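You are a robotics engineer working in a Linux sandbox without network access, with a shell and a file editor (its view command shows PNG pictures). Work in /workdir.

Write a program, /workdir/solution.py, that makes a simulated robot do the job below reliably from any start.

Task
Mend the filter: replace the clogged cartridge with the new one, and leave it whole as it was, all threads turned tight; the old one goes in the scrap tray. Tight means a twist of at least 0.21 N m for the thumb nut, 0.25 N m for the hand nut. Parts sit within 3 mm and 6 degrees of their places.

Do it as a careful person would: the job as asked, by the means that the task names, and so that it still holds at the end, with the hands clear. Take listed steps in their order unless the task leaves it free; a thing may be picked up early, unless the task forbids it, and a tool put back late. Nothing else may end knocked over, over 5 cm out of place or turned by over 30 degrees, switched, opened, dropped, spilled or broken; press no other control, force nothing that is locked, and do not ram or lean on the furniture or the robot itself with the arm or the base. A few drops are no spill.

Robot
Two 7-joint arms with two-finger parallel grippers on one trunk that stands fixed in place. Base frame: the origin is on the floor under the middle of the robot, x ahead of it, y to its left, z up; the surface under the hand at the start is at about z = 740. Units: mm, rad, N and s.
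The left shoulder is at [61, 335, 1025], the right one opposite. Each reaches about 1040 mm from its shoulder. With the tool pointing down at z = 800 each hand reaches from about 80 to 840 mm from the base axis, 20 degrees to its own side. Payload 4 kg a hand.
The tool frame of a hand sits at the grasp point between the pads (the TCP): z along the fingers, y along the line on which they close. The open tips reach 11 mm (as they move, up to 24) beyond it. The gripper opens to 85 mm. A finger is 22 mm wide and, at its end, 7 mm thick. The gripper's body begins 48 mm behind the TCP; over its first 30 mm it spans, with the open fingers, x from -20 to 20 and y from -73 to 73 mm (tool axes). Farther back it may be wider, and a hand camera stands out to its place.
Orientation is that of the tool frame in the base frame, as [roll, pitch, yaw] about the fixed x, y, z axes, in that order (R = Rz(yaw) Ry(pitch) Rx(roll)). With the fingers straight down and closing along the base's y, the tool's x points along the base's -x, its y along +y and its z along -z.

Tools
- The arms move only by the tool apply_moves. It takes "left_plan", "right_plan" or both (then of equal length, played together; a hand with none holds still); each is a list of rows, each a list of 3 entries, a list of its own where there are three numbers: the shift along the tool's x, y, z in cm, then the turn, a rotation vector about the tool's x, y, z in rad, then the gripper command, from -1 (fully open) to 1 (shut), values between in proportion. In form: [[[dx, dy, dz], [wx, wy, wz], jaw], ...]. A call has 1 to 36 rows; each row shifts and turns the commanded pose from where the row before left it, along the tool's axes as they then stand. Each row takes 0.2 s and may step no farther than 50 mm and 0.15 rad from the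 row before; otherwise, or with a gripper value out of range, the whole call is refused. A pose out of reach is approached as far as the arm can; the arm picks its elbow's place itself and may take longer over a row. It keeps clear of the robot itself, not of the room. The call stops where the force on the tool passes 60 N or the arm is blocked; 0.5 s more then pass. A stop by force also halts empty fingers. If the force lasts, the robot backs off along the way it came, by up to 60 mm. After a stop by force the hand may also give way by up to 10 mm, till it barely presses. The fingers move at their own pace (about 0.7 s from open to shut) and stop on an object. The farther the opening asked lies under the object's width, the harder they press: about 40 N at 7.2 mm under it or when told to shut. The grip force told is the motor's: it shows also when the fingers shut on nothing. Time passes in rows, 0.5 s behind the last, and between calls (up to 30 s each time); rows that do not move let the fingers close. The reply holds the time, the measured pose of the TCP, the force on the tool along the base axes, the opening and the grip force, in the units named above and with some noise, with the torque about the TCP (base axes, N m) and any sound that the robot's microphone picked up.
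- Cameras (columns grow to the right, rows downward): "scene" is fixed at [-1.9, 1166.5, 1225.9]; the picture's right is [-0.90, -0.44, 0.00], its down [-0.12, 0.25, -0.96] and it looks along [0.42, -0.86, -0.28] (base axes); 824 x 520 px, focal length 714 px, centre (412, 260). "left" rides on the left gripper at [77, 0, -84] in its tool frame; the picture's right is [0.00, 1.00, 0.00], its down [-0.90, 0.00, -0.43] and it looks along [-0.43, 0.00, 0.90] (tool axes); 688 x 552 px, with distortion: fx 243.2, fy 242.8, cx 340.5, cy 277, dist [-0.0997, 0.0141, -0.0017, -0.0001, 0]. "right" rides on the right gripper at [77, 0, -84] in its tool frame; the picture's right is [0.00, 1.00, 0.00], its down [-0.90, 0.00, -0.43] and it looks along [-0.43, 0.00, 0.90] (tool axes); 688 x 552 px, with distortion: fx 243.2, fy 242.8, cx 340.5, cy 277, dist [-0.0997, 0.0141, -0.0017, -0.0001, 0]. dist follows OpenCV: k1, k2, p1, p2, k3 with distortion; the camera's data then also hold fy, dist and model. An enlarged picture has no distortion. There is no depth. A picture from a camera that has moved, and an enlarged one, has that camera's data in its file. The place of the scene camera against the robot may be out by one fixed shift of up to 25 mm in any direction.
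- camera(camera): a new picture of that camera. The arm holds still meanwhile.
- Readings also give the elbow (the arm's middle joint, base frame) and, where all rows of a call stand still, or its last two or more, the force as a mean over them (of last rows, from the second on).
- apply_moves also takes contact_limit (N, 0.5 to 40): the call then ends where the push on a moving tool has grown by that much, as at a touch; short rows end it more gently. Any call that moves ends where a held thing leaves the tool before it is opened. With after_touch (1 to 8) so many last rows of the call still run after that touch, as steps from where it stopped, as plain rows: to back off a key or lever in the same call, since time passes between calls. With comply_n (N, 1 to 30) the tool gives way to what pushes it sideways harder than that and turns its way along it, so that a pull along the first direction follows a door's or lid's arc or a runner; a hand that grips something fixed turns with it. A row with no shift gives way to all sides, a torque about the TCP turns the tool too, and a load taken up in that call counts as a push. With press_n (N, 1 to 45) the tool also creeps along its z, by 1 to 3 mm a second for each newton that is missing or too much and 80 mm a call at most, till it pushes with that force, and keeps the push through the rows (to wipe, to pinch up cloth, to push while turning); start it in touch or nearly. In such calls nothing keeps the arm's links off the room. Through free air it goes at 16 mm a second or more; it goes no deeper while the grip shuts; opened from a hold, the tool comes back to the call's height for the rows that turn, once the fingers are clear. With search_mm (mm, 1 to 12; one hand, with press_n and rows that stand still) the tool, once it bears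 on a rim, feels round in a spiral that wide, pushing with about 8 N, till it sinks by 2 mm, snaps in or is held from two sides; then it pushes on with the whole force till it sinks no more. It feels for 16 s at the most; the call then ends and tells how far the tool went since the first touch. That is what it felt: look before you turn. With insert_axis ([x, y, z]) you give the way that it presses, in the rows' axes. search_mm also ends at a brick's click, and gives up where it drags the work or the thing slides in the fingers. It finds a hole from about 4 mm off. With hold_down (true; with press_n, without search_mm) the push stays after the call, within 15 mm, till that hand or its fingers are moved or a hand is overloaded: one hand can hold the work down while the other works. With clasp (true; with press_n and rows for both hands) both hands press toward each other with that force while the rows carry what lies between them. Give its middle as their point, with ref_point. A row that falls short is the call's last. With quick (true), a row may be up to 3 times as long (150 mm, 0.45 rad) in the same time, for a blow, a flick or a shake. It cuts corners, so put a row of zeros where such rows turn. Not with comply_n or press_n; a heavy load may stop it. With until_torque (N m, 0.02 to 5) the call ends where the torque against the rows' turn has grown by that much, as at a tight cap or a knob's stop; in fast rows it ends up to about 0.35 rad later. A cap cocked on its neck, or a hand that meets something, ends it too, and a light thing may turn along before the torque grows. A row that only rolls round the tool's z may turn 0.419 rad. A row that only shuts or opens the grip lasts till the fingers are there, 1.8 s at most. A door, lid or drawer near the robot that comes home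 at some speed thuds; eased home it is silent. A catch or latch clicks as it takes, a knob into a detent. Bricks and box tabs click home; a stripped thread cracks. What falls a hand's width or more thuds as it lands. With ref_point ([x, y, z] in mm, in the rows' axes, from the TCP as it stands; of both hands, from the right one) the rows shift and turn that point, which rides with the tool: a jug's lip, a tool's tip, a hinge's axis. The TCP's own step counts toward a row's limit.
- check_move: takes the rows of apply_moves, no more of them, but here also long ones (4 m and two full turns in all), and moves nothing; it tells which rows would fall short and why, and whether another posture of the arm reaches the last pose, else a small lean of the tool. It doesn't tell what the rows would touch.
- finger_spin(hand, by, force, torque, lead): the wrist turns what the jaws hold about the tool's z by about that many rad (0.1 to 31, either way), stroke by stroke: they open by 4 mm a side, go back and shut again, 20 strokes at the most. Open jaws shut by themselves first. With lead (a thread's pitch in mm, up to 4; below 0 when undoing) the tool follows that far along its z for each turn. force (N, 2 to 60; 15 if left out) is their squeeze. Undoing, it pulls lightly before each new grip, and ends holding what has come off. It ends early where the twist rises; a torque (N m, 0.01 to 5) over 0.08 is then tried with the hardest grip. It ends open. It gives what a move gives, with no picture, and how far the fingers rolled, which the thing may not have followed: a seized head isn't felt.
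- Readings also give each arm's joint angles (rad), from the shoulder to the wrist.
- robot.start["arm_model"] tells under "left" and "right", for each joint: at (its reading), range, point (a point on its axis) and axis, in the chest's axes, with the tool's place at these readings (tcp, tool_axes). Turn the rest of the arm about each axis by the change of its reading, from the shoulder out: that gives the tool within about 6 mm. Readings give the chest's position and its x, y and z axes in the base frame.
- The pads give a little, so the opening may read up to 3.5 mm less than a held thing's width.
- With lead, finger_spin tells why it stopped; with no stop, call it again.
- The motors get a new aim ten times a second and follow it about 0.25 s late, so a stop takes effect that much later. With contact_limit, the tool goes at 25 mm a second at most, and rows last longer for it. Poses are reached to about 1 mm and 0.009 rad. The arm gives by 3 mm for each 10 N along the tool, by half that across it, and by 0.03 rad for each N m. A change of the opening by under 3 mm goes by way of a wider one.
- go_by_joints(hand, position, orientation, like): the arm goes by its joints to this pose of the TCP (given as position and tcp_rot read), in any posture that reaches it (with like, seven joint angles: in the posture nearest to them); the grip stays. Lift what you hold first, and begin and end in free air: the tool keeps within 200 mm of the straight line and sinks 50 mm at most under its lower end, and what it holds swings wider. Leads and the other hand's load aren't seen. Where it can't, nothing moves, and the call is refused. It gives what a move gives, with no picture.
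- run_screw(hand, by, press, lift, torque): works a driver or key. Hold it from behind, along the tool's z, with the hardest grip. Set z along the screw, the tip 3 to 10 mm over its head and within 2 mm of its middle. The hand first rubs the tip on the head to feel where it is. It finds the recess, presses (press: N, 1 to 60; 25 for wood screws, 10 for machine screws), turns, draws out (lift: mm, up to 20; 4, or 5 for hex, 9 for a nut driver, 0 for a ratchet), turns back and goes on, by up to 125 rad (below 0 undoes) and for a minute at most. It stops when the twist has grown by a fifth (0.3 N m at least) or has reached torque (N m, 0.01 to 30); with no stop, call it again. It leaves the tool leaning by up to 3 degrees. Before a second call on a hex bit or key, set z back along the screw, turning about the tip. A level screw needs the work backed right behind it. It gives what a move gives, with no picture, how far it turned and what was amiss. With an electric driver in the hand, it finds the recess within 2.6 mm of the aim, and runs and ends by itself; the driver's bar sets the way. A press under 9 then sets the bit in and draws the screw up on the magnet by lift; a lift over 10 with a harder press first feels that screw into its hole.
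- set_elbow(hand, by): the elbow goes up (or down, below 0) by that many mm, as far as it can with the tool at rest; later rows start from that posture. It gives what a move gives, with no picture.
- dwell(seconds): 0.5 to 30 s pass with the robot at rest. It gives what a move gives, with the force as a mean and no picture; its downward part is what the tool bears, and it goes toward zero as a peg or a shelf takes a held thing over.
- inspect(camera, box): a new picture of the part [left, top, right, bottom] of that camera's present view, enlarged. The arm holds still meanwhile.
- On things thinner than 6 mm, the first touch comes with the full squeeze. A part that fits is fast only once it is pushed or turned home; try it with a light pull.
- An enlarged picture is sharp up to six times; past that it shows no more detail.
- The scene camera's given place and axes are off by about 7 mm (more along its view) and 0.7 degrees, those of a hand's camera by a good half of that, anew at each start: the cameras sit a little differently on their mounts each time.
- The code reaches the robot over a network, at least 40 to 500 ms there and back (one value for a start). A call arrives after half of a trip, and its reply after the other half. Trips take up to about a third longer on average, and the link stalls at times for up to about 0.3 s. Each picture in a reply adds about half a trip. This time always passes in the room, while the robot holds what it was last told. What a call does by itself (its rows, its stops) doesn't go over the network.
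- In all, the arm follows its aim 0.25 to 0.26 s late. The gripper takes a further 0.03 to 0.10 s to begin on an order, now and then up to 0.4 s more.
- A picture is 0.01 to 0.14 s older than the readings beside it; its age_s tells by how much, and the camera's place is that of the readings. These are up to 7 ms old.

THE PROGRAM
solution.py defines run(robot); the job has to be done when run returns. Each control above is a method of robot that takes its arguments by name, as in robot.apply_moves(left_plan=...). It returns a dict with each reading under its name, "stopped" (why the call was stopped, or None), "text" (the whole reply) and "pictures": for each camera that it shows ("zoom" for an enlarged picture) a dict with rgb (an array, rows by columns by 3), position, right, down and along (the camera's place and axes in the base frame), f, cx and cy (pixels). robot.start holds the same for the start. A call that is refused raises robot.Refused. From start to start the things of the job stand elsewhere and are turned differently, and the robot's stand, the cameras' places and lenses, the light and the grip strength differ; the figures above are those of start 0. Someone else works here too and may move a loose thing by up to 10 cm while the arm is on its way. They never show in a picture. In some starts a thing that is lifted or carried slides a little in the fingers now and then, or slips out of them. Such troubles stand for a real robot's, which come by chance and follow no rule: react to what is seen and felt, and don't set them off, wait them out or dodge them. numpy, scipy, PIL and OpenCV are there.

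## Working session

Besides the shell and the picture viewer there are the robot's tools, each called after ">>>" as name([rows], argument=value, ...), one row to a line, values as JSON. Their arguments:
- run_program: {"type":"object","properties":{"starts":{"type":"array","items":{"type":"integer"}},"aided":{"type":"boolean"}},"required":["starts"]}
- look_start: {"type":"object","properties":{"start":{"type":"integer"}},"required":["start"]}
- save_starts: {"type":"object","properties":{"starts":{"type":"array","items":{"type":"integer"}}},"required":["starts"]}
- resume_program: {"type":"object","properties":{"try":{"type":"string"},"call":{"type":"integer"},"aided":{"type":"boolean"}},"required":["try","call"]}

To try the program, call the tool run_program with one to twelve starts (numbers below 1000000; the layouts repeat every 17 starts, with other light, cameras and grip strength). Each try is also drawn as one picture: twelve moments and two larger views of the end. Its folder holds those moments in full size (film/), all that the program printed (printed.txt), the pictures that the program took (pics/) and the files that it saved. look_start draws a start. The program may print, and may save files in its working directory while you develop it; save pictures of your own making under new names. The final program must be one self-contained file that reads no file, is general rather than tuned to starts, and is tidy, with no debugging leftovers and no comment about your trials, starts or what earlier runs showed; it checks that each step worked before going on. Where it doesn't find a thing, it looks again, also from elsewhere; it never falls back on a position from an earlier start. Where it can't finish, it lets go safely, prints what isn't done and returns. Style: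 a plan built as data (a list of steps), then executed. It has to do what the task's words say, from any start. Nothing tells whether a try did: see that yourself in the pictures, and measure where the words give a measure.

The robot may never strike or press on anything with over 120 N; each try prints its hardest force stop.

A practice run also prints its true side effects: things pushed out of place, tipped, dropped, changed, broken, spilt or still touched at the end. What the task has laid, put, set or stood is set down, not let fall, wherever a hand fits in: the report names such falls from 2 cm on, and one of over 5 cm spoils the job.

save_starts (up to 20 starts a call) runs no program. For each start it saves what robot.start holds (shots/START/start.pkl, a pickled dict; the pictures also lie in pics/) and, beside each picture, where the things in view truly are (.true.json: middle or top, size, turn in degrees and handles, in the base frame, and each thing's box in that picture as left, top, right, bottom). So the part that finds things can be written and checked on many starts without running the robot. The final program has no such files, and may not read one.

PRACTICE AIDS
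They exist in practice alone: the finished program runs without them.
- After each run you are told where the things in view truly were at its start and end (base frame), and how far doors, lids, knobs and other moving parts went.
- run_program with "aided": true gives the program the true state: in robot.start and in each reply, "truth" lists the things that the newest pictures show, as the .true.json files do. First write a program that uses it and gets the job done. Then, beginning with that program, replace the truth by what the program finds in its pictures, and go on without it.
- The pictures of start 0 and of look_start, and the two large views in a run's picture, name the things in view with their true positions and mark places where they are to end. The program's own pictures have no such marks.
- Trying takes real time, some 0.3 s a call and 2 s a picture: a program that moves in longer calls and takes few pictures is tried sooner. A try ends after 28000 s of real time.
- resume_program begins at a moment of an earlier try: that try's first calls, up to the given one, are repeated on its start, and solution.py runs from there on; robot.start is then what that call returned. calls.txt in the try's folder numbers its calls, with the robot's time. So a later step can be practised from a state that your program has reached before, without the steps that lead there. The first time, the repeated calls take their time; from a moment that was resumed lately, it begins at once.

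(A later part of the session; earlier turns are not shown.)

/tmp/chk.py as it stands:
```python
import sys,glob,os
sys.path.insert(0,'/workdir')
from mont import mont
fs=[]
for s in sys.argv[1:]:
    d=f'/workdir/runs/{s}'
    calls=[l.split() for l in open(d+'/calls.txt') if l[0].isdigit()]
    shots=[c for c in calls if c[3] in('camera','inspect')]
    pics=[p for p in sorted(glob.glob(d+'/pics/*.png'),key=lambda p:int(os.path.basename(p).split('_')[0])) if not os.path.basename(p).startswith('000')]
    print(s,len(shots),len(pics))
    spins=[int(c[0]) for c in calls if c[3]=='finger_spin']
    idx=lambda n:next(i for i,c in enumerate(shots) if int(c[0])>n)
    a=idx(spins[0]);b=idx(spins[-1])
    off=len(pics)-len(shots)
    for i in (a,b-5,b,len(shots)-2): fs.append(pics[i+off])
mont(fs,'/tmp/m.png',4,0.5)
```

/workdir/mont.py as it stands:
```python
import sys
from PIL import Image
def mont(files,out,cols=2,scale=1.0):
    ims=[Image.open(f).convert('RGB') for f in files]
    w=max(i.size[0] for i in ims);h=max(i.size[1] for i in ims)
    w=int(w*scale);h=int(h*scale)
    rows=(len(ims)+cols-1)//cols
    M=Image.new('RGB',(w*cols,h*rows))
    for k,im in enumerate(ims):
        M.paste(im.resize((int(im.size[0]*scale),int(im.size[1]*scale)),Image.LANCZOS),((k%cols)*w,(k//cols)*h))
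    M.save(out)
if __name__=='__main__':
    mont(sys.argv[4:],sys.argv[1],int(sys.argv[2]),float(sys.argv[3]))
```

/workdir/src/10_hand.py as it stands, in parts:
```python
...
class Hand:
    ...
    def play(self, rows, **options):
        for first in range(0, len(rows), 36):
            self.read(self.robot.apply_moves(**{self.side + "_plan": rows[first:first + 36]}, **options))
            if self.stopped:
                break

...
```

>>> run_program(starts=[400,401,402,403,404,405,406,407,408,409,410,411], aided=false)

```text
start 400: the program ran to its end; ended at 1212 s after 632 calls; force stops 0; side effects: none; picture: runs/031_start400/film.png
truly, at the start (base frame, mm): filter head middle [424.0, 110.0, 827.0], turned -41.0 degrees; new cartridge middle [390.0, 361.0, 778.0], turned -46.0 degrees; carbon cartridge middle [451.0, 86.0, 804.0], turned -41.0 degrees; clamp bar middle [424.0, 110.0, 841.0], turned -41.0 degrees; filter cover middle [424.0, 110.0, 829.0], turned -41.0 degrees; sealing washer middle [424.0, 110.0, 898.0], turned -41.0 degrees; thumb nut middle [424.0, 110.0, 854.0], turned -41.0 degrees; hand nut middle [424.0, 110.0, 913.0], turned -41.0 degrees; clogged cartridge middle [397.0, 134.0, 804.0], turned -41.0 degrees; scrap top [438.0, -191.0, 744.0], turned -87.0 degrees; filter leaflet middle [711.0, 372.0, 873.0], turned -91.0 degrees; scrap tray middle [438.0, -191.0, 757.0], turned -87.0 degrees
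truly, at the end (base frame, mm): filter head middle [424.0, 110.0, 827.0], turned -41.0 degrees; new cartridge middle [397.0, 133.0, 804.0], turned -22.0 degrees; carbon cartridge middle [451.0, 86.0, 804.0], turned -41.0 degrees; clamp bar middle [423.0, 110.0, 841.0], turned -42.0 degrees; filter cover middle [424.0, 109.0, 829.0], turned -41.0 degrees; sealing washer middle [423.0, 110.0, 898.0], turned -41.0 degrees; thumb nut middle [424.0, 110.0, 854.0], turned -69.0 degrees; hand nut middle [424.0, 110.0, 913.0], turned 70.0 degrees; clogged cartridge middle [439.0, -193.0, 782.0], turned -41.0 degrees; scrap top [438.0, -191.0, 744.0], turned -87.0 degrees

start 401: the program ran to its end; ended at 1453 s after 841 calls; force stops 0; side effects: none; picture: runs/031_start401/film.png
truly, at the start (base frame, mm): filter head middle [440.0, 91.0, 827.0], turned -115.0 degrees; new cartridge middle [366.0, 283.0, 778.0], turned -59.0 degrees; carbon cartridge middle [425.0, 58.0, 804.0], turned -115.0 degrees; clamp bar middle [440.0, 91.0, 841.0], turned -115.0 degrees; filter cover middle [440.0, 91.0, 829.0], turned -115.0 degrees; sealing washer middle [440.0, 91.0, 898.0], turned -115.0 degrees; thumb nut middle [440.0, 91.0, 854.0], turned -115.0 degrees; hand nut middle [440.0, 91.0, 913.0], turned -115.0 degrees; clogged cartridge middle [455.0, 124.0, 804.0], turned -115.0 degrees; scrap top [517.0, -169.0, 744.0], turned -81.0 degrees; scrap tray middle [517.0, -169.0, 757.0], turned -81.0 degrees
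truly, at the end (base frame, mm): filter head middle [440.0, 91.0, 827.0], turned -115.0 degrees; new cartridge middle [454.0, 124.0, 804.0], turned -149.0 degrees; carbon cartridge middle [425.0, 58.0, 804.0], turned -115.0 degrees; clamp bar middle [440.0, 91.0, 841.0], turned 66.0 degrees; filter cover middle [440.0, 91.0, 829.0], turned -115.0 degrees; thumb nut middle [440.0, 91.0, 854.0], turned -24.0 degrees; hand nut middle [440.0, 91.0, 913.0], turned -89.0 degrees; clogged cartridge middle [518.0, -170.0, 782.0], turned -115.0 degrees; scrap top [517.0, -169.0, 744.0], turned -81.0 degrees
take_off: the sealing washer slipped out of the fingers
take_off: the clamp bar slipped out of the fingers
put_on: the fingers did not close on the clamp bar
put_on: the clamp bar has slid in the fingers

start 402: the program ran to its end; ended at 1415 s after 618 calls; force stops 0; side effects: none; picture: runs/031_start402/film.png
truly, at the start (base frame, mm): filter head middle [396.0, 90.0, 827.0], turned -70.0 degrees; new cartridge middle [438.0, 312.0, 778.0], turned 160.0 degrees; carbon cartridge middle [408.0, 56.0, 804.0], turned -70.0 degrees; clamp bar middle [396.0, 90.0, 841.0], turned -70.0 degrees; filter cover middle [396.0, 90.0, 829.0], turned -70.0 degrees; sealing washer middle [396.0, 90.0, 898.0], turned -70.0 degrees; thumb nut middle [396.0, 90.0, 854.0], turned -70.0 degrees; hand nut middle [396.0, 90.0, 913.0], turned -70.0 degrees; clogged cartridge middle [384.0, 124.0, 804.0], turned -70.0 degrees; scrap top [448.0, -260.0, 744.0], turned -105.0 degrees; scrap tray middle [448.0, -260.0, 757.0], turned -105.0 degrees
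truly, at the end (base frame, mm): filter head middle [396.0, 90.0, 827.0], turned -70.0 degrees; new cartridge middle [384.0, 124.0, 804.0], turned 150.0 degrees; carbon cartridge middle [408.0, 56.0, 804.0], turned -70.0 degrees; clamp bar middle [396.0, 90.0, 841.0], turned -70.0 degrees; filter cover middle [396.0, 89.0, 829.0], turned -70.0 degrees; sealing washer middle [396.0, 89.0, 898.0], turned -69.0 degrees; thumb nut middle [396.0, 90.0, 854.0], turned -28.0 degrees; hand nut middle [396.0, 90.0, 913.0], turned 40.0 degrees

start 403: the program ran to its end; ended at 1191 s after 600 calls; force stops 0; side effects: none; picture: runs/031_start403/film.png
truly, at the start (base frame, mm): filter head middle [382.0, 59.0, 827.0], turned -57.0 degrees; new cartridge middle [377.0, 304.0, 778.0], turned -35.0 degrees; carbon cartridge middle [402.0, 29.0, 804.0], turned -57.0 degrees; clamp bar middle [382.0, 59.0, 841.0], turned -57.0 degrees; filter cover middle [382.0, 59.0, 829.0], turned -57.0 degrees; sealing washer middle [382.0, 59.0, 898.0], turned -57.0 degrees; thumb nut middle [382.0, 59.0, 854.0], turned -57.0 degrees; hand nut middle [382.0, 59.0, 913.0], turned -57.0 degrees; clogged cartridge middle [363.0, 90.0, 804.0], turned -57.0 degrees; scrap top [353.0, -244.0, 744.0], turned -108.0 degrees; filter leaflet middle [706.0, 376.0, 873.0], turned -88.0 degrees; scrap tray middle [353.0, -244.0, 757.0], turned -108.0 degrees
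truly, at the end (base frame, mm): filter head middle [383.0, 59.0, 827.0], turned -58.0 degrees; new cartridge middle [364.0, 90.0, 804.0], turned 28.0 degrees; carbon cartridge middle [402.0, 29.0, 804.0], turned -58.0 degrees; clamp bar middle [382.0, 59.0, 841.0], turned -58.0 degrees; filter cover middle [383.0, 59.0, 829.0], turned -58.0 degrees; sealing washer middle [383.0, 59.0, 898.0], turned -57.0 degrees; thumb nut middle [383.0, 59.0, 854.0], turned 30.0 degrees; hand nut middle [383.0, 59.0, 913.0], turned 54.0 degrees; clogged cartridge middle [358.0, -246.0, 782.0], turned -58.0 degrees; scrap top [353.0, -244.0, 744.0], turned -108.0 degrees

start 404: the program ran to its end; ended at 1501 s after 647 calls; force stops 0; side effects: none; picture: runs/031_start404/film.png
truly, at the start (base frame, mm): filter head middle [498.0, 30.0, 827.0], turned -64.0 degrees; new cartridge middle [464.0, 273.0, 778.0], turned 20.0 degrees; carbon cartridge middle [514.0, -2.0, 804.0], turned -64.0 degrees; clamp bar middle [498.0, 30.0, 841.0], turned -64.0 degrees; filter cover middle [498.0, 30.0, 829.0], turned -64.0 degrees; sealing washer middle [498.0, 30.0, 898.0], turned -64.0 degrees; thumb nut middle [498.0, 30.0, 854.0], turned -64.0 degrees; hand nut middle [498.0, 30.0, 913.0], turned -64.0 degrees; clogged cartridge middle [482.0, 62.0, 804.0], turned -64.0 degrees; scrap top [511.0, -230.0, 744.0], turned -108.0 degrees; scrap tray middle [511.0, -230.0, 757.0], turned -108.0 degrees; filter leaflet middle [820.0, 294.0, 873.0], turned -97.0 degrees
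truly, at the end (base frame, mm): filter head middle [499.0, 30.0, 827.0], turned -64.0 degrees; new cartridge middle [483.0, 62.0, 804.0], turned 9.0 degrees; carbon cartridge middle [515.0, -2.0, 804.0], turned -64.0 degrees; clamp bar middle [498.0, 30.0, 841.0], turned -64.0 degrees; filter cover middle [498.0, 29.0, 829.0], turned -61.0 degrees; sealing washer middle [498.0, 30.0, 898.0], turned -65.0 degrees; thumb nut middle [499.0, 30.0, 854.0], turned 54.0 degrees; hand nut middle [499.0, 30.0, 913.0], turned 59.0 degrees; clogged cartridge middle [495.0, -208.0, 782.0], turned -70.0 degrees; scrap top [511.0, -230.0, 744.0], turned -108.0 degrees

start 405: the program ran to its end; ended at 1324 s after 647 calls; force stops 0; side effects: none; picture: runs/031_start405/film.png
truly, at the start (base frame, mm): filter head middle [327.0, 65.0, 827.0], turned -72.0 degrees; new cartridge middle [479.0, 147.0, 778.0], turned 117.0 degrees; carbon cartridge middle [338.0, 30.0, 804.0], turned -72.0 degrees; clamp bar middle [327.0, 65.0, 841.0], turned -72.0 degrees; filter cover middle [327.0, 65.0, 829.0], turned -72.0 degrees; sealing washer middle [327.0, 65.0, 898.0], turned -72.0 degrees; thumb nut middle [327.0, 65.0, 854.0], turned -72.0 degrees; hand nut middle [327.0, 65.0, 913.0], turned -72.0 degrees; clogged cartridge middle [315.0, 99.0, 804.0], turned -72.0 degrees; scrap top [378.0, -186.0, 744.0], turned -83.0 degrees; filter leaflet middle [638.0, 269.0, 873.0], turned -90.0 degrees; scrap tray middle [378.0, -186.0, 757.0], turned -83.0 degrees
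truly, at the end (base frame, mm): filter head middle [326.0, 65.0, 827.0], turned -72.0 degrees; new cartridge middle [315.0, 100.0, 804.0], turned 125.0 degrees; carbon cartridge middle [338.0, 31.0, 804.0], turned -72.0 degrees; clamp bar middle [327.0, 65.0, 841.0], turned -72.0 degrees; filter cover middle [327.0, 65.0, 829.0], turned -72.0 degrees; hand nut middle [326.0, 65.0, 913.0], turned 39.0 degrees; clogged cartridge middle [380.0, -187.0, 782.0], turned -72.0 degrees; scrap top [378.0, -186.0, 744.0], turned -83.0 degrees

start 406: the program ran to its end; ended at 1401 s after 643 calls; force stops 0; side effects: none; picture: runs/031_start406/film.png
truly, at the start (base frame, mm): filter head middle [411.0, 28.0, 827.0], turned -62.0 degrees; new cartridge middle [469.0, 201.0, 778.0], turned -81.0 degrees; carbon cartridge middle [428.0, -3.0, 804.0], turned -62.0 degrees; clamp bar middle [411.0, 28.0, 841.0], turned -62.0 degrees; filter cover middle [411.0, 28.0, 829.0], turned -62.0 degrees; sealing washer middle [411.0, 28.0, 898.0], turned -62.0 degrees; thumb nut middle [411.0, 28.0, 854.0], turned -62.0 degrees; hand nut middle [411.0, 28.0, 913.0], turned -62.0 degrees; clogged cartridge middle [394.0, 60.0, 804.0], turned -62.0 degrees; scrap top [606.0, -224.0, 744.0], turned -88.0 degrees; filter leaflet middle [695.0, 293.0, 873.0], turned -94.0 degrees; scrap tray middle [606.0, -224.0, 757.0], turned -88.0 degrees
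truly, at the end (base frame, mm): filter head middle [411.0, 28.0, 827.0], turned -62.0 degrees; new cartridge middle [394.0, 60.0, 804.0], turned -82.0 degrees; carbon cartridge middle [428.0, -3.0, 804.0], turned -62.0 degrees; clamp bar middle [411.0, 29.0, 841.0], turned -62.0 degrees; filter cover middle [412.0, 28.0, 829.0], turned -62.0 degrees; hand nut middle [411.0, 28.0, 913.0], turned 58.0 degrees

start 407: the program ran to its end; ended at 1315 s after 627 calls; force stops 0; side effects: none; picture: runs/031_start407/film.png
truly, at the start (base frame, mm): filter head middle [424.0, 146.0, 827.0], turned -103.0 degrees; new cartridge middle [382.0, 417.0, 778.0], turned 54.0 degrees; carbon cartridge middle [416.0, 111.0, 804.0], turned -103.0 degrees; clamp bar middle [424.0, 146.0, 841.0], turned -103.0 degrees; filter cover middle [424.0, 146.0, 829.0], turned -103.0 degrees; sealing washer middle [424.0, 146.0, 898.0], turned -103.0 degrees; thumb nut middle [424.0, 146.0, 854.0], turned -103.0 degrees; hand nut middle [424.0, 146.0, 913.0], turned -103.0 degrees; clogged cartridge middle [432.0, 181.0, 804.0], turned -103.0 degrees; scrap top [358.0, -100.0, 744.0], turned -59.0 degrees; scrap tray middle [358.0, -100.0, 757.0], turned -59.0 degrees; filter leaflet middle [676.0, 549.0, 873.0], turned -107.0 degrees
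truly, at the end (base frame, mm): filter head middle [425.0, 146.0, 827.0], turned -103.0 degrees; new cartridge middle [433.0, 182.0, 804.0], turned 38.0 degrees; carbon cartridge middle [417.0, 111.0, 804.0], turned -103.0 degrees; clamp bar middle [425.0, 147.0, 841.0], turned -102.0 degrees; filter cover middle [425.0, 146.0, 829.0], turned -106.0 degrees; sealing washer middle [425.0, 146.0, 898.0], turned -102.0 degrees; thumb nut middle [425.0, 146.0, 854.0], turned -46.0 degrees; hand nut middle [425.0, 146.0, 913.0], turned 12.0 degrees; clogged cartridge middle [362.0, -102.0, 782.0], turned -103.0 degrees; scrap top [358.0, -100.0, 744.0], turned -59.0 degrees

start 408: the program ran to its end; ended at 1228 s after 612 calls; force stops 0; side effects: none; picture: runs/031_start408/film.png
truly, at the start (base frame, mm): filter head middle [454.0, 168.0, 827.0], turned -106.0 degrees; new cartridge middle [441.0, 406.0, 778.0], turned 110.0 degrees; carbon cartridge middle [444.0, 133.0, 804.0], turned -106.0 degrees; clamp bar middle [454.0, 168.0, 841.0], turned -106.0 degrees; filter cover middle [454.0, 168.0, 829.0], turned -106.0 degrees; sealing washer middle [454.0, 168.0, 898.0], turned -106.0 degrees; thumb nut middle [454.0, 168.0, 854.0], turned -106.0 degrees; hand nut middle [454.0, 168.0, 913.0], turned -106.0 degrees; clogged cartridge middle [464.0, 202.0, 804.0], turned -106.0 degrees; scrap top [508.0, -101.0, 744.0], turned -82.0 degrees; scrap tray middle [508.0, -101.0, 757.0], turned -82.0 degrees; filter leaflet middle [750.0, 246.0, 873.0], turned -95.0 degrees
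truly, at the end (base frame, mm): filter head middle [455.0, 167.0, 827.0], turned -106.0 degrees; new cartridge middle [464.0, 202.0, 804.0], turned 91.0 degrees; carbon cartridge middle [445.0, 133.0, 804.0], turned -107.0 degrees; clamp bar middle [454.0, 167.0, 841.0], turned -106.0 degrees; filter cover middle [455.0, 168.0, 829.0], turned -106.0 degrees; thumb nut middle [455.0, 167.0, 854.0], turned -1.0 degrees; hand nut middle [455.0, 167.0, 913.0], turned -4.0 degrees; clogged cartridge middle [510.0, -102.0, 782.0], turned -106.0 degrees; scrap top [508.0, -101.0, 744.0], turned -82.0 degrees

start 409: the program ran to its end; ended at 1298 s after 665 calls; force stops 0; side effects: none; picture: runs/031_start409/film.png
truly, at the start (base frame, mm): filter head middle [411.0, 195.0, 827.0], turned -40.0 degrees; new cartridge middle [466.0, 420.0, 778.0], turned 25.0 degrees; carbon cartridge middle [439.0, 172.0, 804.0], turned -40.0 degrees; clamp bar middle [411.0, 195.0, 841.0], turned -40.0 degrees; filter cover middle [411.0, 195.0, 829.0], turned -40.0 degrees; sealing washer middle [411.0, 195.0, 898.0], turned -40.0 degrees; thumb nut middle [411.0, 195.0, 854.0], turned -40.0 degrees; hand nut middle [411.0, 195.0, 913.0], turned -40.0 degrees; clogged cartridge middle [384.0, 218.0, 804.0], turned -40.0 degrees; scrap top [431.0, -91.0, 744.0], turned -88.0 degrees; scrap tray middle [431.0, -91.0, 757.0], turned -88.0 degrees; filter leaflet middle [714.0, 438.0, 873.0], turned -91.0 degrees
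truly, at the end (base frame, mm): filter head middle [411.0, 195.0, 827.0], turned -40.0 degrees; new cartridge middle [384.0, 218.0, 804.0], turned 44.0 degrees; carbon cartridge middle [439.0, 172.0, 804.0], turned -40.0 degrees; clamp bar middle [411.0, 195.0, 841.0], turned -40.0 degrees; filter cover middle [412.0, 196.0, 829.0], turned -40.0 degrees; sealing washer middle [412.0, 195.0, 898.0], turned -38.0 degrees; thumb nut middle [412.0, 195.0, 854.0], turned 18.0 degrees; hand nut middle [411.0, 195.0, 913.0], turned 76.0 degrees; clogged cartridge middle [433.0, -91.0, 782.0], turned -40.0 degrees; scrap top [431.0, -91.0, 744.0], turned -88.0 degrees
put_on: the fingers did not close on the clamp bar

start 410: the program ran to its end; ended at 1531 s after 819 calls; force stops 0; side effects: none; picture: runs/031_start410/film.png
truly, at the start (base frame, mm): filter head middle [609.0, 56.0, 827.0], turned -82.0 degrees; new cartridge middle [426.0, 284.0, 778.0], turned 105.0 degrees; carbon cartridge middle [614.0, 20.0, 804.0], turned -82.0 degrees; clamp bar middle [609.0, 56.0, 841.0], turned -82.0 degrees; filter cover middle [609.0, 56.0, 829.0], turned -82.0 degrees; sealing washer middle [609.0, 56.0, 898.0], turned -82.0 degrees; thumb nut middle [609.0, 56.0, 854.0], turned -82.0 degrees; hand nut middle [609.0, 56.0, 913.0], turned -82.0 degrees; clogged cartridge middle [604.0, 91.0, 804.0], turned -82.0 degrees; scrap top [533.0, -257.0, 744.0], turned -104.0 degrees; scrap tray middle [533.0, -257.0, 757.0], turned -104.0 degrees; filter leaflet middle [775.0, 415.0, 873.0], turned -79.0 degrees
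truly, at the end (base frame, mm): filter head middle [609.0, 56.0, 827.0], turned -82.0 degrees; new cartridge middle [605.0, 92.0, 804.0], turned 103.0 degrees; carbon cartridge middle [614.0, 20.0, 804.0], turned -82.0 degrees; clamp bar middle [610.0, 56.0, 841.0], turned -83.0 degrees; filter cover middle [609.0, 55.0, 829.0], turned -80.0 degrees; sealing washer middle [609.0, 56.0, 898.0], turned -84.0 degrees; thumb nut middle [609.0, 56.0, 854.0], turned -30.0 degrees; hand nut middle [609.0, 56.0, 913.0], turned 12.0 degrees; clogged cartridge middle [526.0, -218.0, 782.0], turned -50.0 degrees; scrap top [533.0, -257.0, 744.0], turned -104.0 degrees; filter leaflet middle [775.0, 415.0, 873.0], turned -79.0 degrees
put_on: the fingers did not close on the clamp bar
put_on: the clamp bar has slid in the fingers
put_on: the clamp bar has slid in the fingers

start 411: the program ran to its end; ended at 1176 s after 603 calls; force stops 0; side effects: none; picture: runs/031_start411/film.png
truly, at the start (base frame, mm): filter head middle [392.0, 188.0, 827.0], turned -100.0 degrees; new cartridge middle [290.0, 35.0, 778.0], turned -161.0 degrees; carbon cartridge middle [386.0, 153.0, 804.0], turned -100.0 degrees; clamp bar middle [392.0, 188.0, 841.0], turned -100.0 degrees; filter cover middle [392.0, 188.0, 829.0], turned -100.0 degrees; sealing washer middle [392.0, 188.0, 898.0], turned -100.0 degrees; thumb nut middle [392.0, 188.0, 854.0], turned -100.0 degrees; hand nut middle [392.0, 188.0, 913.0], turned -100.0 degrees; clogged cartridge middle [398.0, 223.0, 804.0], turned -100.0 degrees; scrap top [327.0, -161.0, 744.0], turned -103.0 degrees; filter leaflet middle [689.0, 433.0, 873.0], turned -90.0 degrees; scrap tray middle [327.0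, -161.0, 757.0], turned -103.0 degrees
truly, at the end (base frame, mm): filter head middle [392.0, 188.0, 827.0], turned -100.0 degrees; new cartridge middle [398.0, 223.0, 804.0], turned -136.0 degrees; carbon cartridge middle [386.0, 153.0, 804.0], turned -100.0 degrees; clamp bar middle [392.0, 188.0, 841.0], turned -100.0 degrees; filter cover middle [391.0, 188.0, 829.0], turned -100.0 degrees; thumb nut middle [392.0, 188.0, 854.0], turned 20.0 degrees; hand nut middle [392.0, 188.0, 913.0], turned 11.0 degrees; clogged cartridge middle [330.0, -162.0, 782.0], turned -100.0 degrees; scrap top [327.0, -161.0, 744.0], turned -103.0 degrees
```

```bash
cd /workdir && python3 /tmp/chk.py 031_start401 031_start405 031_start406 031_start408 031_start411 031_start402
```

```text
031_start401 151 151
031_start405 85 85
031_start406 88 88
031_start408 85 85
031_start411 85 85
031_start402 85 85
```

View /tmp/m.png

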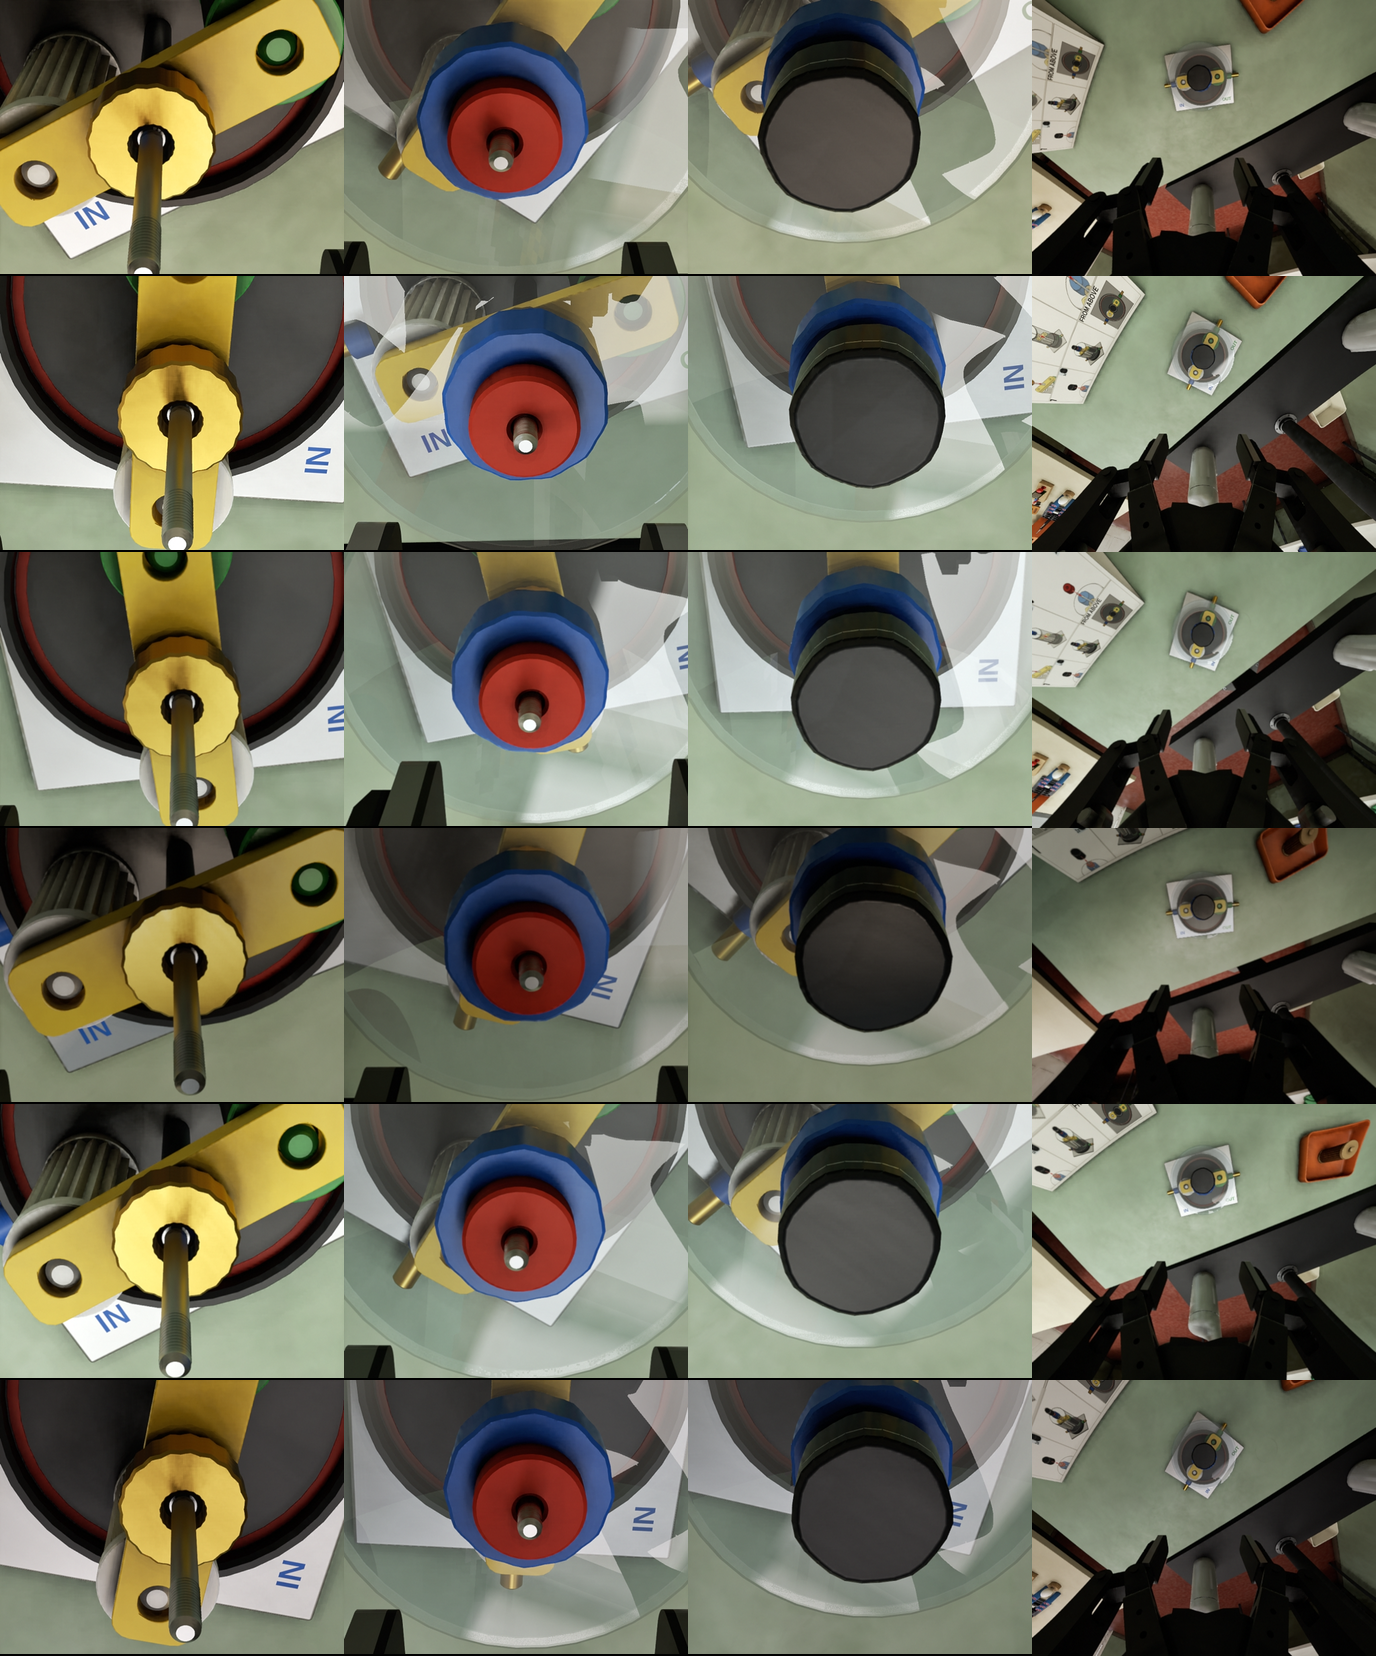

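```bash
cd /workdir && cat > /tmp/chk3.py <<'EOF'
import sys,glob,os
sys.path.insert(0,'/workdir')
from mont import mont
fs=[]
for s in sys.argv[1:]:
    pics=[p for p in sorted(glob.glob(f'/workdir/runs/{s}/pics/*_left.png'),key=lambda p:int(os.path.basename(p).split('_')[0]))]
    fs.append(pics[-2])
mont(fs,'/tmp/m.png',2,0.8)
EOF
python3 /tmp/chk3.py 031_start402 031_start406; for s in 401 409 410; do echo == $s; cat runs/031_start$s/printed.txt; grep -n "finger_spin" runs/031_start$s/calls.txt; done; cat /tmp/chk2.py
```

```text
== 401
take_off: the sealing washer slipped out of the fingers
take_off: the clamp bar slipped out of the fingers
put_on: the fingers did not close on the clamp bar
put_on: the clamp bar has slid in the fingers
681:681 1162.2 s finger_spin
825:825 1435.8 s finger_spin
== 409
put_on: the fingers did not close on the clamp bar
506:506 984.4 s finger_spin
649:649 1279.4 s finger_spin
== 410
put_on: the fingers did not close on the clamp bar
put_on: the clamp bar has slid in the fingers
put_on: the clamp bar has slid in the fingers
651:651 1200.0 s finger_spin
803:803 1511.0 s finger_spin
import sys,glob,os
sys.path.insert(0,'/workdir')
from mont import mont
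fs=[]
for a in sys.argv[3:]:
    s,ns=a.split(':')
    d=f'/workdir/runs/{s}'
    calls=[l.split() for l in open(d+'/calls.txt') if l[0].isdigit()]
    shots=[int(c[0]) for c in calls if c[3] in('camera','inspect')]
    pics=[p for p in sorted(glob.glob(d+'/pics/*.png'),key=lambda p:int(os.path.basename(p).split('_')[0])) if not os.path.basename(p).startswith('000')]
    fs+=[pics[shots.index(int(n))] for n in ns.split(',')]
mont(fs,'/tmp/m.png',int(sys.argv[1]),float(sys.argv[2]))
```

View /tmp/m.png

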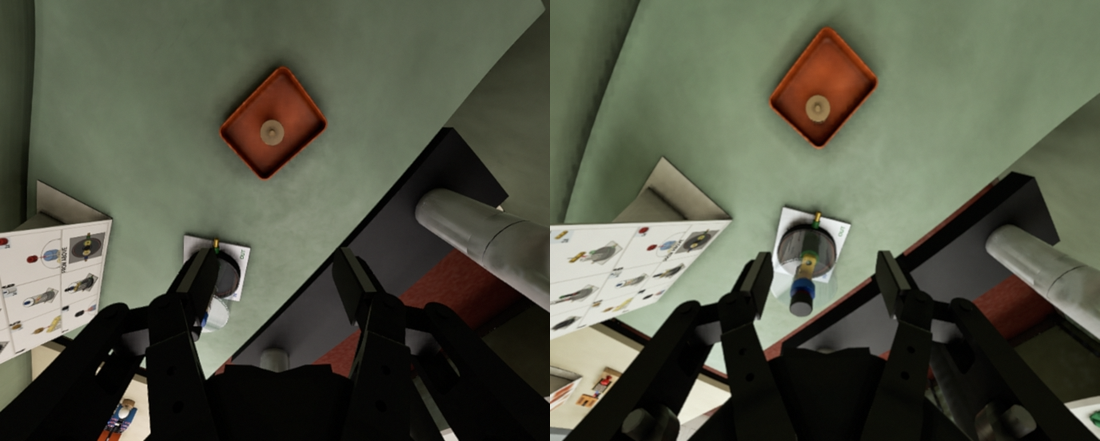

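```bash
cd /workdir && for s in 409 410; do echo == $s; awk '$4=="camera"||$4=="inspect"{printf "%s%s ", $1, ($4=="camera"?"c":"z")}' runs/031_start$s/calls.txt; echo; done; ls runs/031_start409; sed -n 370,440p runs/031_start409/calls.txt | tr '\n' ';' | sed 's/apply_moves/m/g'
```

```text
== 409
6c 9c 12c 15c 18c 20c 21z 23z 25z 27z 29z 31z 33z 37c 42c 43z 48c 51c 52z 55z 113z 118c 121c 122z 125z 146z 151c 154c 155z 158z 177z 182c 185c 186z 189z 244z 249c 252c 253z 256z 280z 285c 288c 289z 290z 293z 326c 331c 332z 335c 336z 339z 354z 363z 368c 369z 370z 373c 374z 377z 388c 389z 390z 392c 393z 394z 397c 398z 401c 404z 424z 433z 438c 439z 442z 458z 509z 514c 515z 518z 532z 542z 547c 548z 551z 563z 570z 575c 576z 579z 600z 652z 657c 660c 661z 
== 410
6c 9c 12c 15c 18c 20c 21z 23z 25z 27z 29z 31z 33z 37c 42c 43z 48c 51c 52z 55z 110z 115c 118c 119z 122z 143z 148c 151c 152z 155z 172z 177c 180c 181z 184z 241z 246c 249c 250z 253z 276z 281c 284c 285z 286z 289z 316c 321c 322z 325c 326z 329z 340z 349z 354c 355z 356z 359c 360z 363z 377c 378z 379z 381c 382z 383z 386c 387z 390c 393z 418z 432z 437c 438z 439z 443c 446c 449c 452z 455z 458z 461c 462z 463z 465c 466z 467z 470c 471z 474z 491z 505z 510c 511z 512z 516c 519c 522c 525z 528z 531z 534c 535z 536z 538c 539z 540z 543c 544z 547z 567z 573z 578c 579z 582z 598z 654z 659c 660z 663z 681z 691z 696c 697z 700z 717z 723z 728c 729z 732z 753z 806z 811c 814c 815z 
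calls.txt
film
film.png
pics
printed.txt
solution.py
370 693.8 s inspect;371 697.9 s m;372 699.9 s m;373 700.0 s camera;374 700.6 s inspect;375 704.1 s m;376 706.3 s m;377 706.5 s inspect;378 707.9 s m;379 709.6 s m;380 711.0 s m;381 712.4 s m;382 713.9 s m;383 715.0 s m;384 716.8 s m;385 722.5 s go_by_joints;386 726.7 s m;387 728.7 s m;388 728.9 s camera;389 729.1 s inspect;390 729.4 s inspect;391 730.8 s m;392 730.9 s camera;393 731.2 s inspect;394 731.5 s inspect;395 735.7 s m;396 737.8 s m;397 737.9 s camera;398 738.5 s inspect;399 739.9 s m;400 741.2 s m;401 741.3 s camera;402 744.5 s m;403 746.8 s m;404 746.9 s inspect;405 748.3 s m;406 749.4 s m;407 750.4 s m;408 751.5 s m;409 752.6 s m;410 753.6 s m;411 755.3 s m;412 756.3 s m;413 757.6 s m;414 758.6 s m;415 759.8 s m;416 760.6 s m;417 761.9 s m;418 762.9 s m;419 764.0 s m;420 766.4 s m;421 767.2 s m;422 768.7 s m;423 769.7 s m;424 769.9 s inspect;425 771.1 s m;426 772.1 s m;427 773.2 s m;428 774.2 s m;429 775.3 s m;430 780.3 s m;431 781.6 s m;432 783.0 s m;433 783.2 s inspect;434 784.6 s m;435 786.3 s go_by_joints;436 787.6 s m;437 788.8 s m;438 789.0 s camera;439 789.3 s inspect;440 792.9 s m;
```

```bash
cd /workdir && python3 /tmp/chk2.py 4 0.5 031_start409:373,377,397,404 031_start410:359,363,386,393,418,432,437,443,470,474,505,573
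```

```text
(no output)
```

View /tmp/m.png

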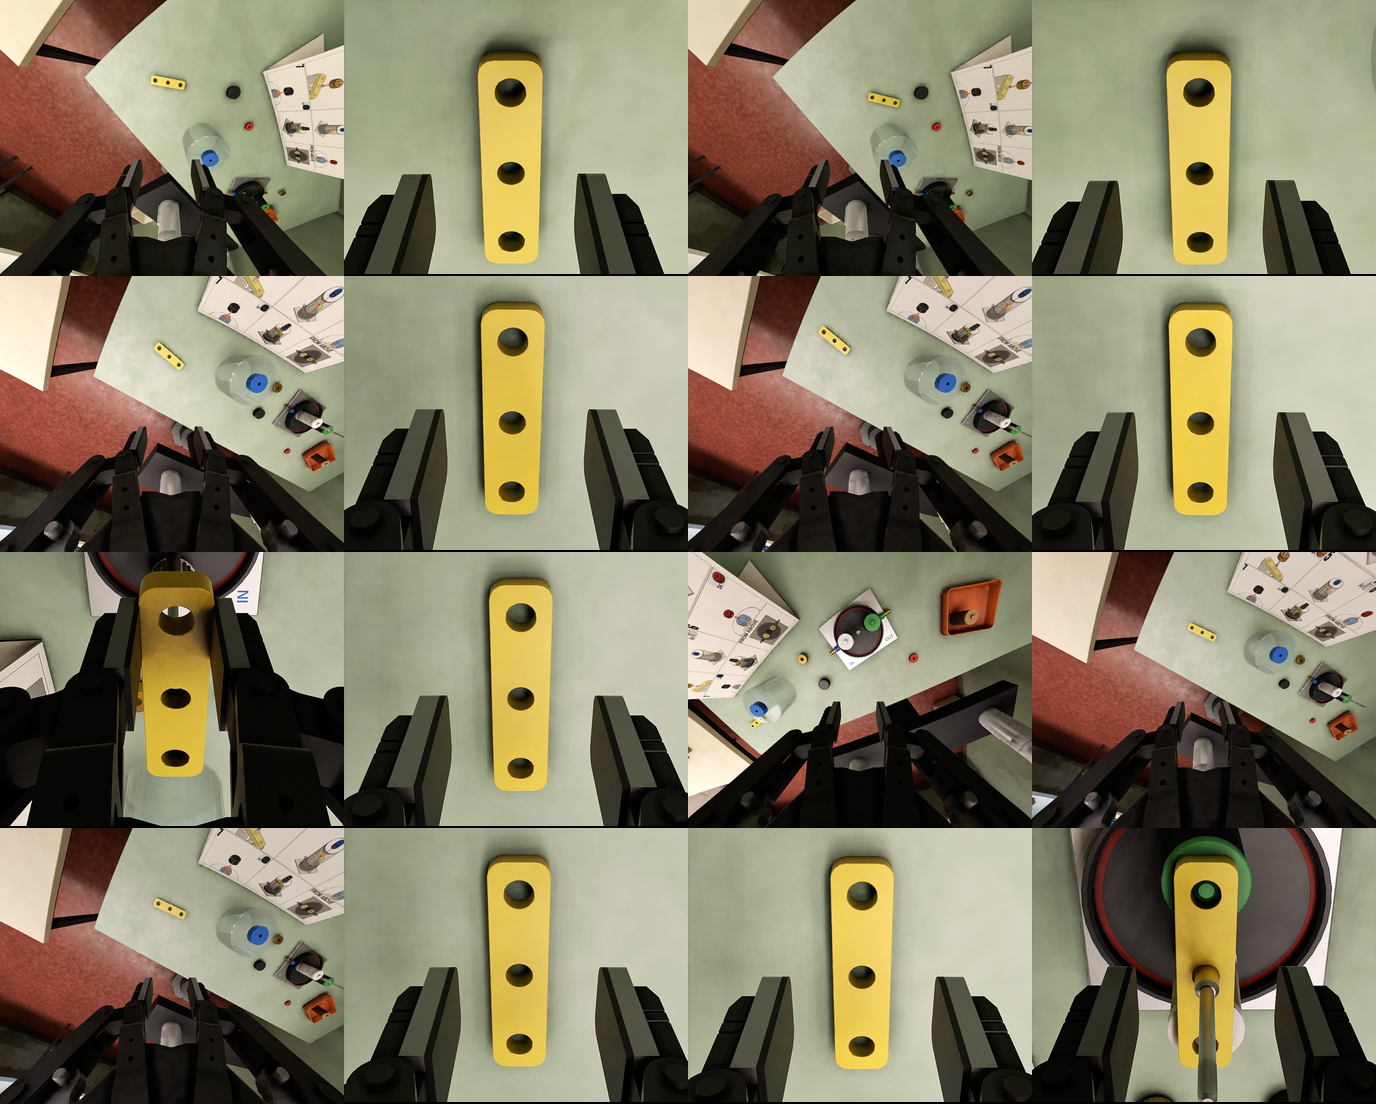

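```bash
cd /workdir && python3 /tmp/chk2.py 3 0.7 031_start410:418,491,567 031_start409:424 031_start410:598,681 && python3 - <<'EOF'
import glob,os,json
d='/workdir/runs/031_start410'
calls=[l.split() for l in open(d+'/calls.txt') if l[0].isdigit()]
shots=[int(c[0]) for c in calls if c[3] in('camera','inspect')]
pics=[p for p in sorted(glob.glob(d+'/pics/*.png'),key=lambda p:int(os.path.basename(p).split('_')[0])) if not os.path.basename(p).startswith('000')]
for n in (418,491,567):
    j=json.load(open(pics[shots.index(n)][:-4]+'.json'));print(n,{k:v for k,v in j.items() if k in('position','f','cx','cy','along')})
EOF
grep -h "hold clamp bar" runs/0{20,21,23,24,25,27,29,30}_*/log.txt 2>/dev/null | cut -c1-140 | awk '{$1="";print}' | head -60
```

```text
418 {'position': [621.9, -52.6, 1042.0], 'along': [-0.0557, 0.4289, -0.9016], 'f': 758.6, 'cx': 350.7, 'cy': 26.4}
491 {'position': [621.8, -51.3, 1043.9], 'along': [-0.0518, 0.4284, -0.9021], 'f': 758.6, 'cx': 350.7, 'cy': 24.6}
567 {'position': [622.3, -51.2, 1042.9], 'along': [-0.0531, 0.429, -0.9017], 'f': 758.6, 'cx': 350.7, 'cy': 26.4}
 hold clamp bar [-0.74 -0.17] (-0.37, np.float64(0.76)) 23.9
 hold clamp bar [-0.09 0.23] (-0.11, np.float64(0.88)) 24.2
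 hold clamp bar [-1.37 -0.04] (-0.27, np.float64(0.84)) 24.1
 hold clamp bar [0.19 0.36] (-0.11, np.float64(0.87)) 24.2
 hold clamp bar [-9.47 0.8 ] (-0.43, np.float64(0.76)) 24.0
 hold clamp bar [-11.4 0.09] (-0.55, np.float64(0.68)) 24.0
 hold clamp bar [-0.09 0.29] (-0.13, np.float64(0.97)) 24.1
 hold clamp bar [-1.76 -0.08] (-0.31, np.float64(0.79)) 24.1
 hold clamp bar [-1.51 0.14] (-0.25, np.float64(0.79)) 23.9
 hold clamp bar [ 1.13 -0.97] (-0.16, np.float64(0.88)) 24.0
 hold clamp bar [ 0.55 -0.14] (-0.12, np.float64(0.79)) 24.0
 hold clamp bar [-1.31 -0.58] (-0.13, np.float64(0.79)) 24.2
 hold clamp bar [-0.32 -0.92] (-0.19, np.float64(0.84)) 23.9
 hold clamp bar [-0.33 -0.2 ] (-0.13, np.float64(0.79)) 23.8
 hold clamp bar [0.54 0.76] (-0.14, np.float64(0.79)) 23.9
 hold clamp bar [ 1.22 -0.05] (-0.08, np.float64(0.96)) 23.9
 hold clamp bar [0.56 0.68] (-0.08, np.float64(0.82)) 24.0
 hold clamp bar [ 1.36 -0.27] (-0.12, np.float64(0.89)) 24.1
 hold clamp bar [ 0.68 -0.83] (-0.21, np.float64(0.86)) 24.1
 hold clamp bar [0.38 0.74] (-0.16, np.float64(0.95)) 24.2
 hold clamp bar [-0.19 -0.27] (-0.13, np.float64(0.87)) 24.0
 hold clamp bar [ 0.25 -0.46] (-0.16, np.float64(0.87)) 24.1
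 hold clamp bar [-2.64 0.62] (-0.28, np.float64(0.87)) 23.8
 hold clamp bar [ 1.04 -0.39] (-0.11, np.float64(0.79)) 23.8
 hold clamp bar [ 0.47 -0.56] (-0.06, np.float64(0.97)) 24.2
 hold clamp bar [ 1.43 -0.45] (-0.05, np.float64(0.92)) 23.6
 hold clamp bar [ 1.62 -1. ] (-0.03, np.float64(0.8)) 24.1
 hold clamp bar [-0.18 0.21] (-0.17, np.float64(0.87)) 23.9
 hold clamp bar [ 0.61 -0.57] (-0.21, np.float64(0.76)) 24.1
 hold clamp bar [-1.12 0.73] (-0.21, np.float64(0.88)) 24.0
 hold clamp bar [ 1.11 -1.07] (-0.17, np.float64(0.84)) 24.0
 hold clamp bar [0.64 0.16] (-0.24, np.float64(0.82)) 24.0
 hold clamp bar [ 1.59 -0.18] (-0.11, np.float64(0.78)) 24.0
 hold clamp bar [0.89 0.43] (-0.35, np.float64(0.8)) 24.0
 hold clamp bar [0.03 0.35] (-0.13, np.float64(0.83)) 24.0
 hold clamp bar [ 2.53 -0.44] (-0.04, np.float64(0.97)) 24.1
 hold clamp bar [0.77 1.11] (-0.19, np.float64(0.86)) 23.8
 hold clamp bar [-0.41 0.05] (-0.28, np.float64(0.78)) 23.8
 hold clamp bar [-9.45 0.67] (-0.48, np.float64(0.8)) 24.0
 hold clamp bar [-0.51 0.93] (-0.19, np.float64(0.79)) 24.0
 hold clamp bar [ 0.12 -0.35] (-0.16, np.float64(0.82)) 23.8
 hold clamp bar [ 0.14 -0.01] (-0.18, np.float64(0.8)) 24.1
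 hold clamp bar [-1.15 0.57] (-0.09, np.float64(0.82)) 24.1
 hold clamp bar [-0.56 0.27] (-0.18, np.float64(0.8)) 24.1
 hold clamp bar [ 1.34 -1.53] (-0.22, np.float64(0.86)) 24.2
 hold clamp bar [0.38 0.66] (-0.15, np.float64(0.82)) 24.1
 hold clamp bar [-0.25 -0.67] (-0.25, np.float64(0.91)) 24.0
```

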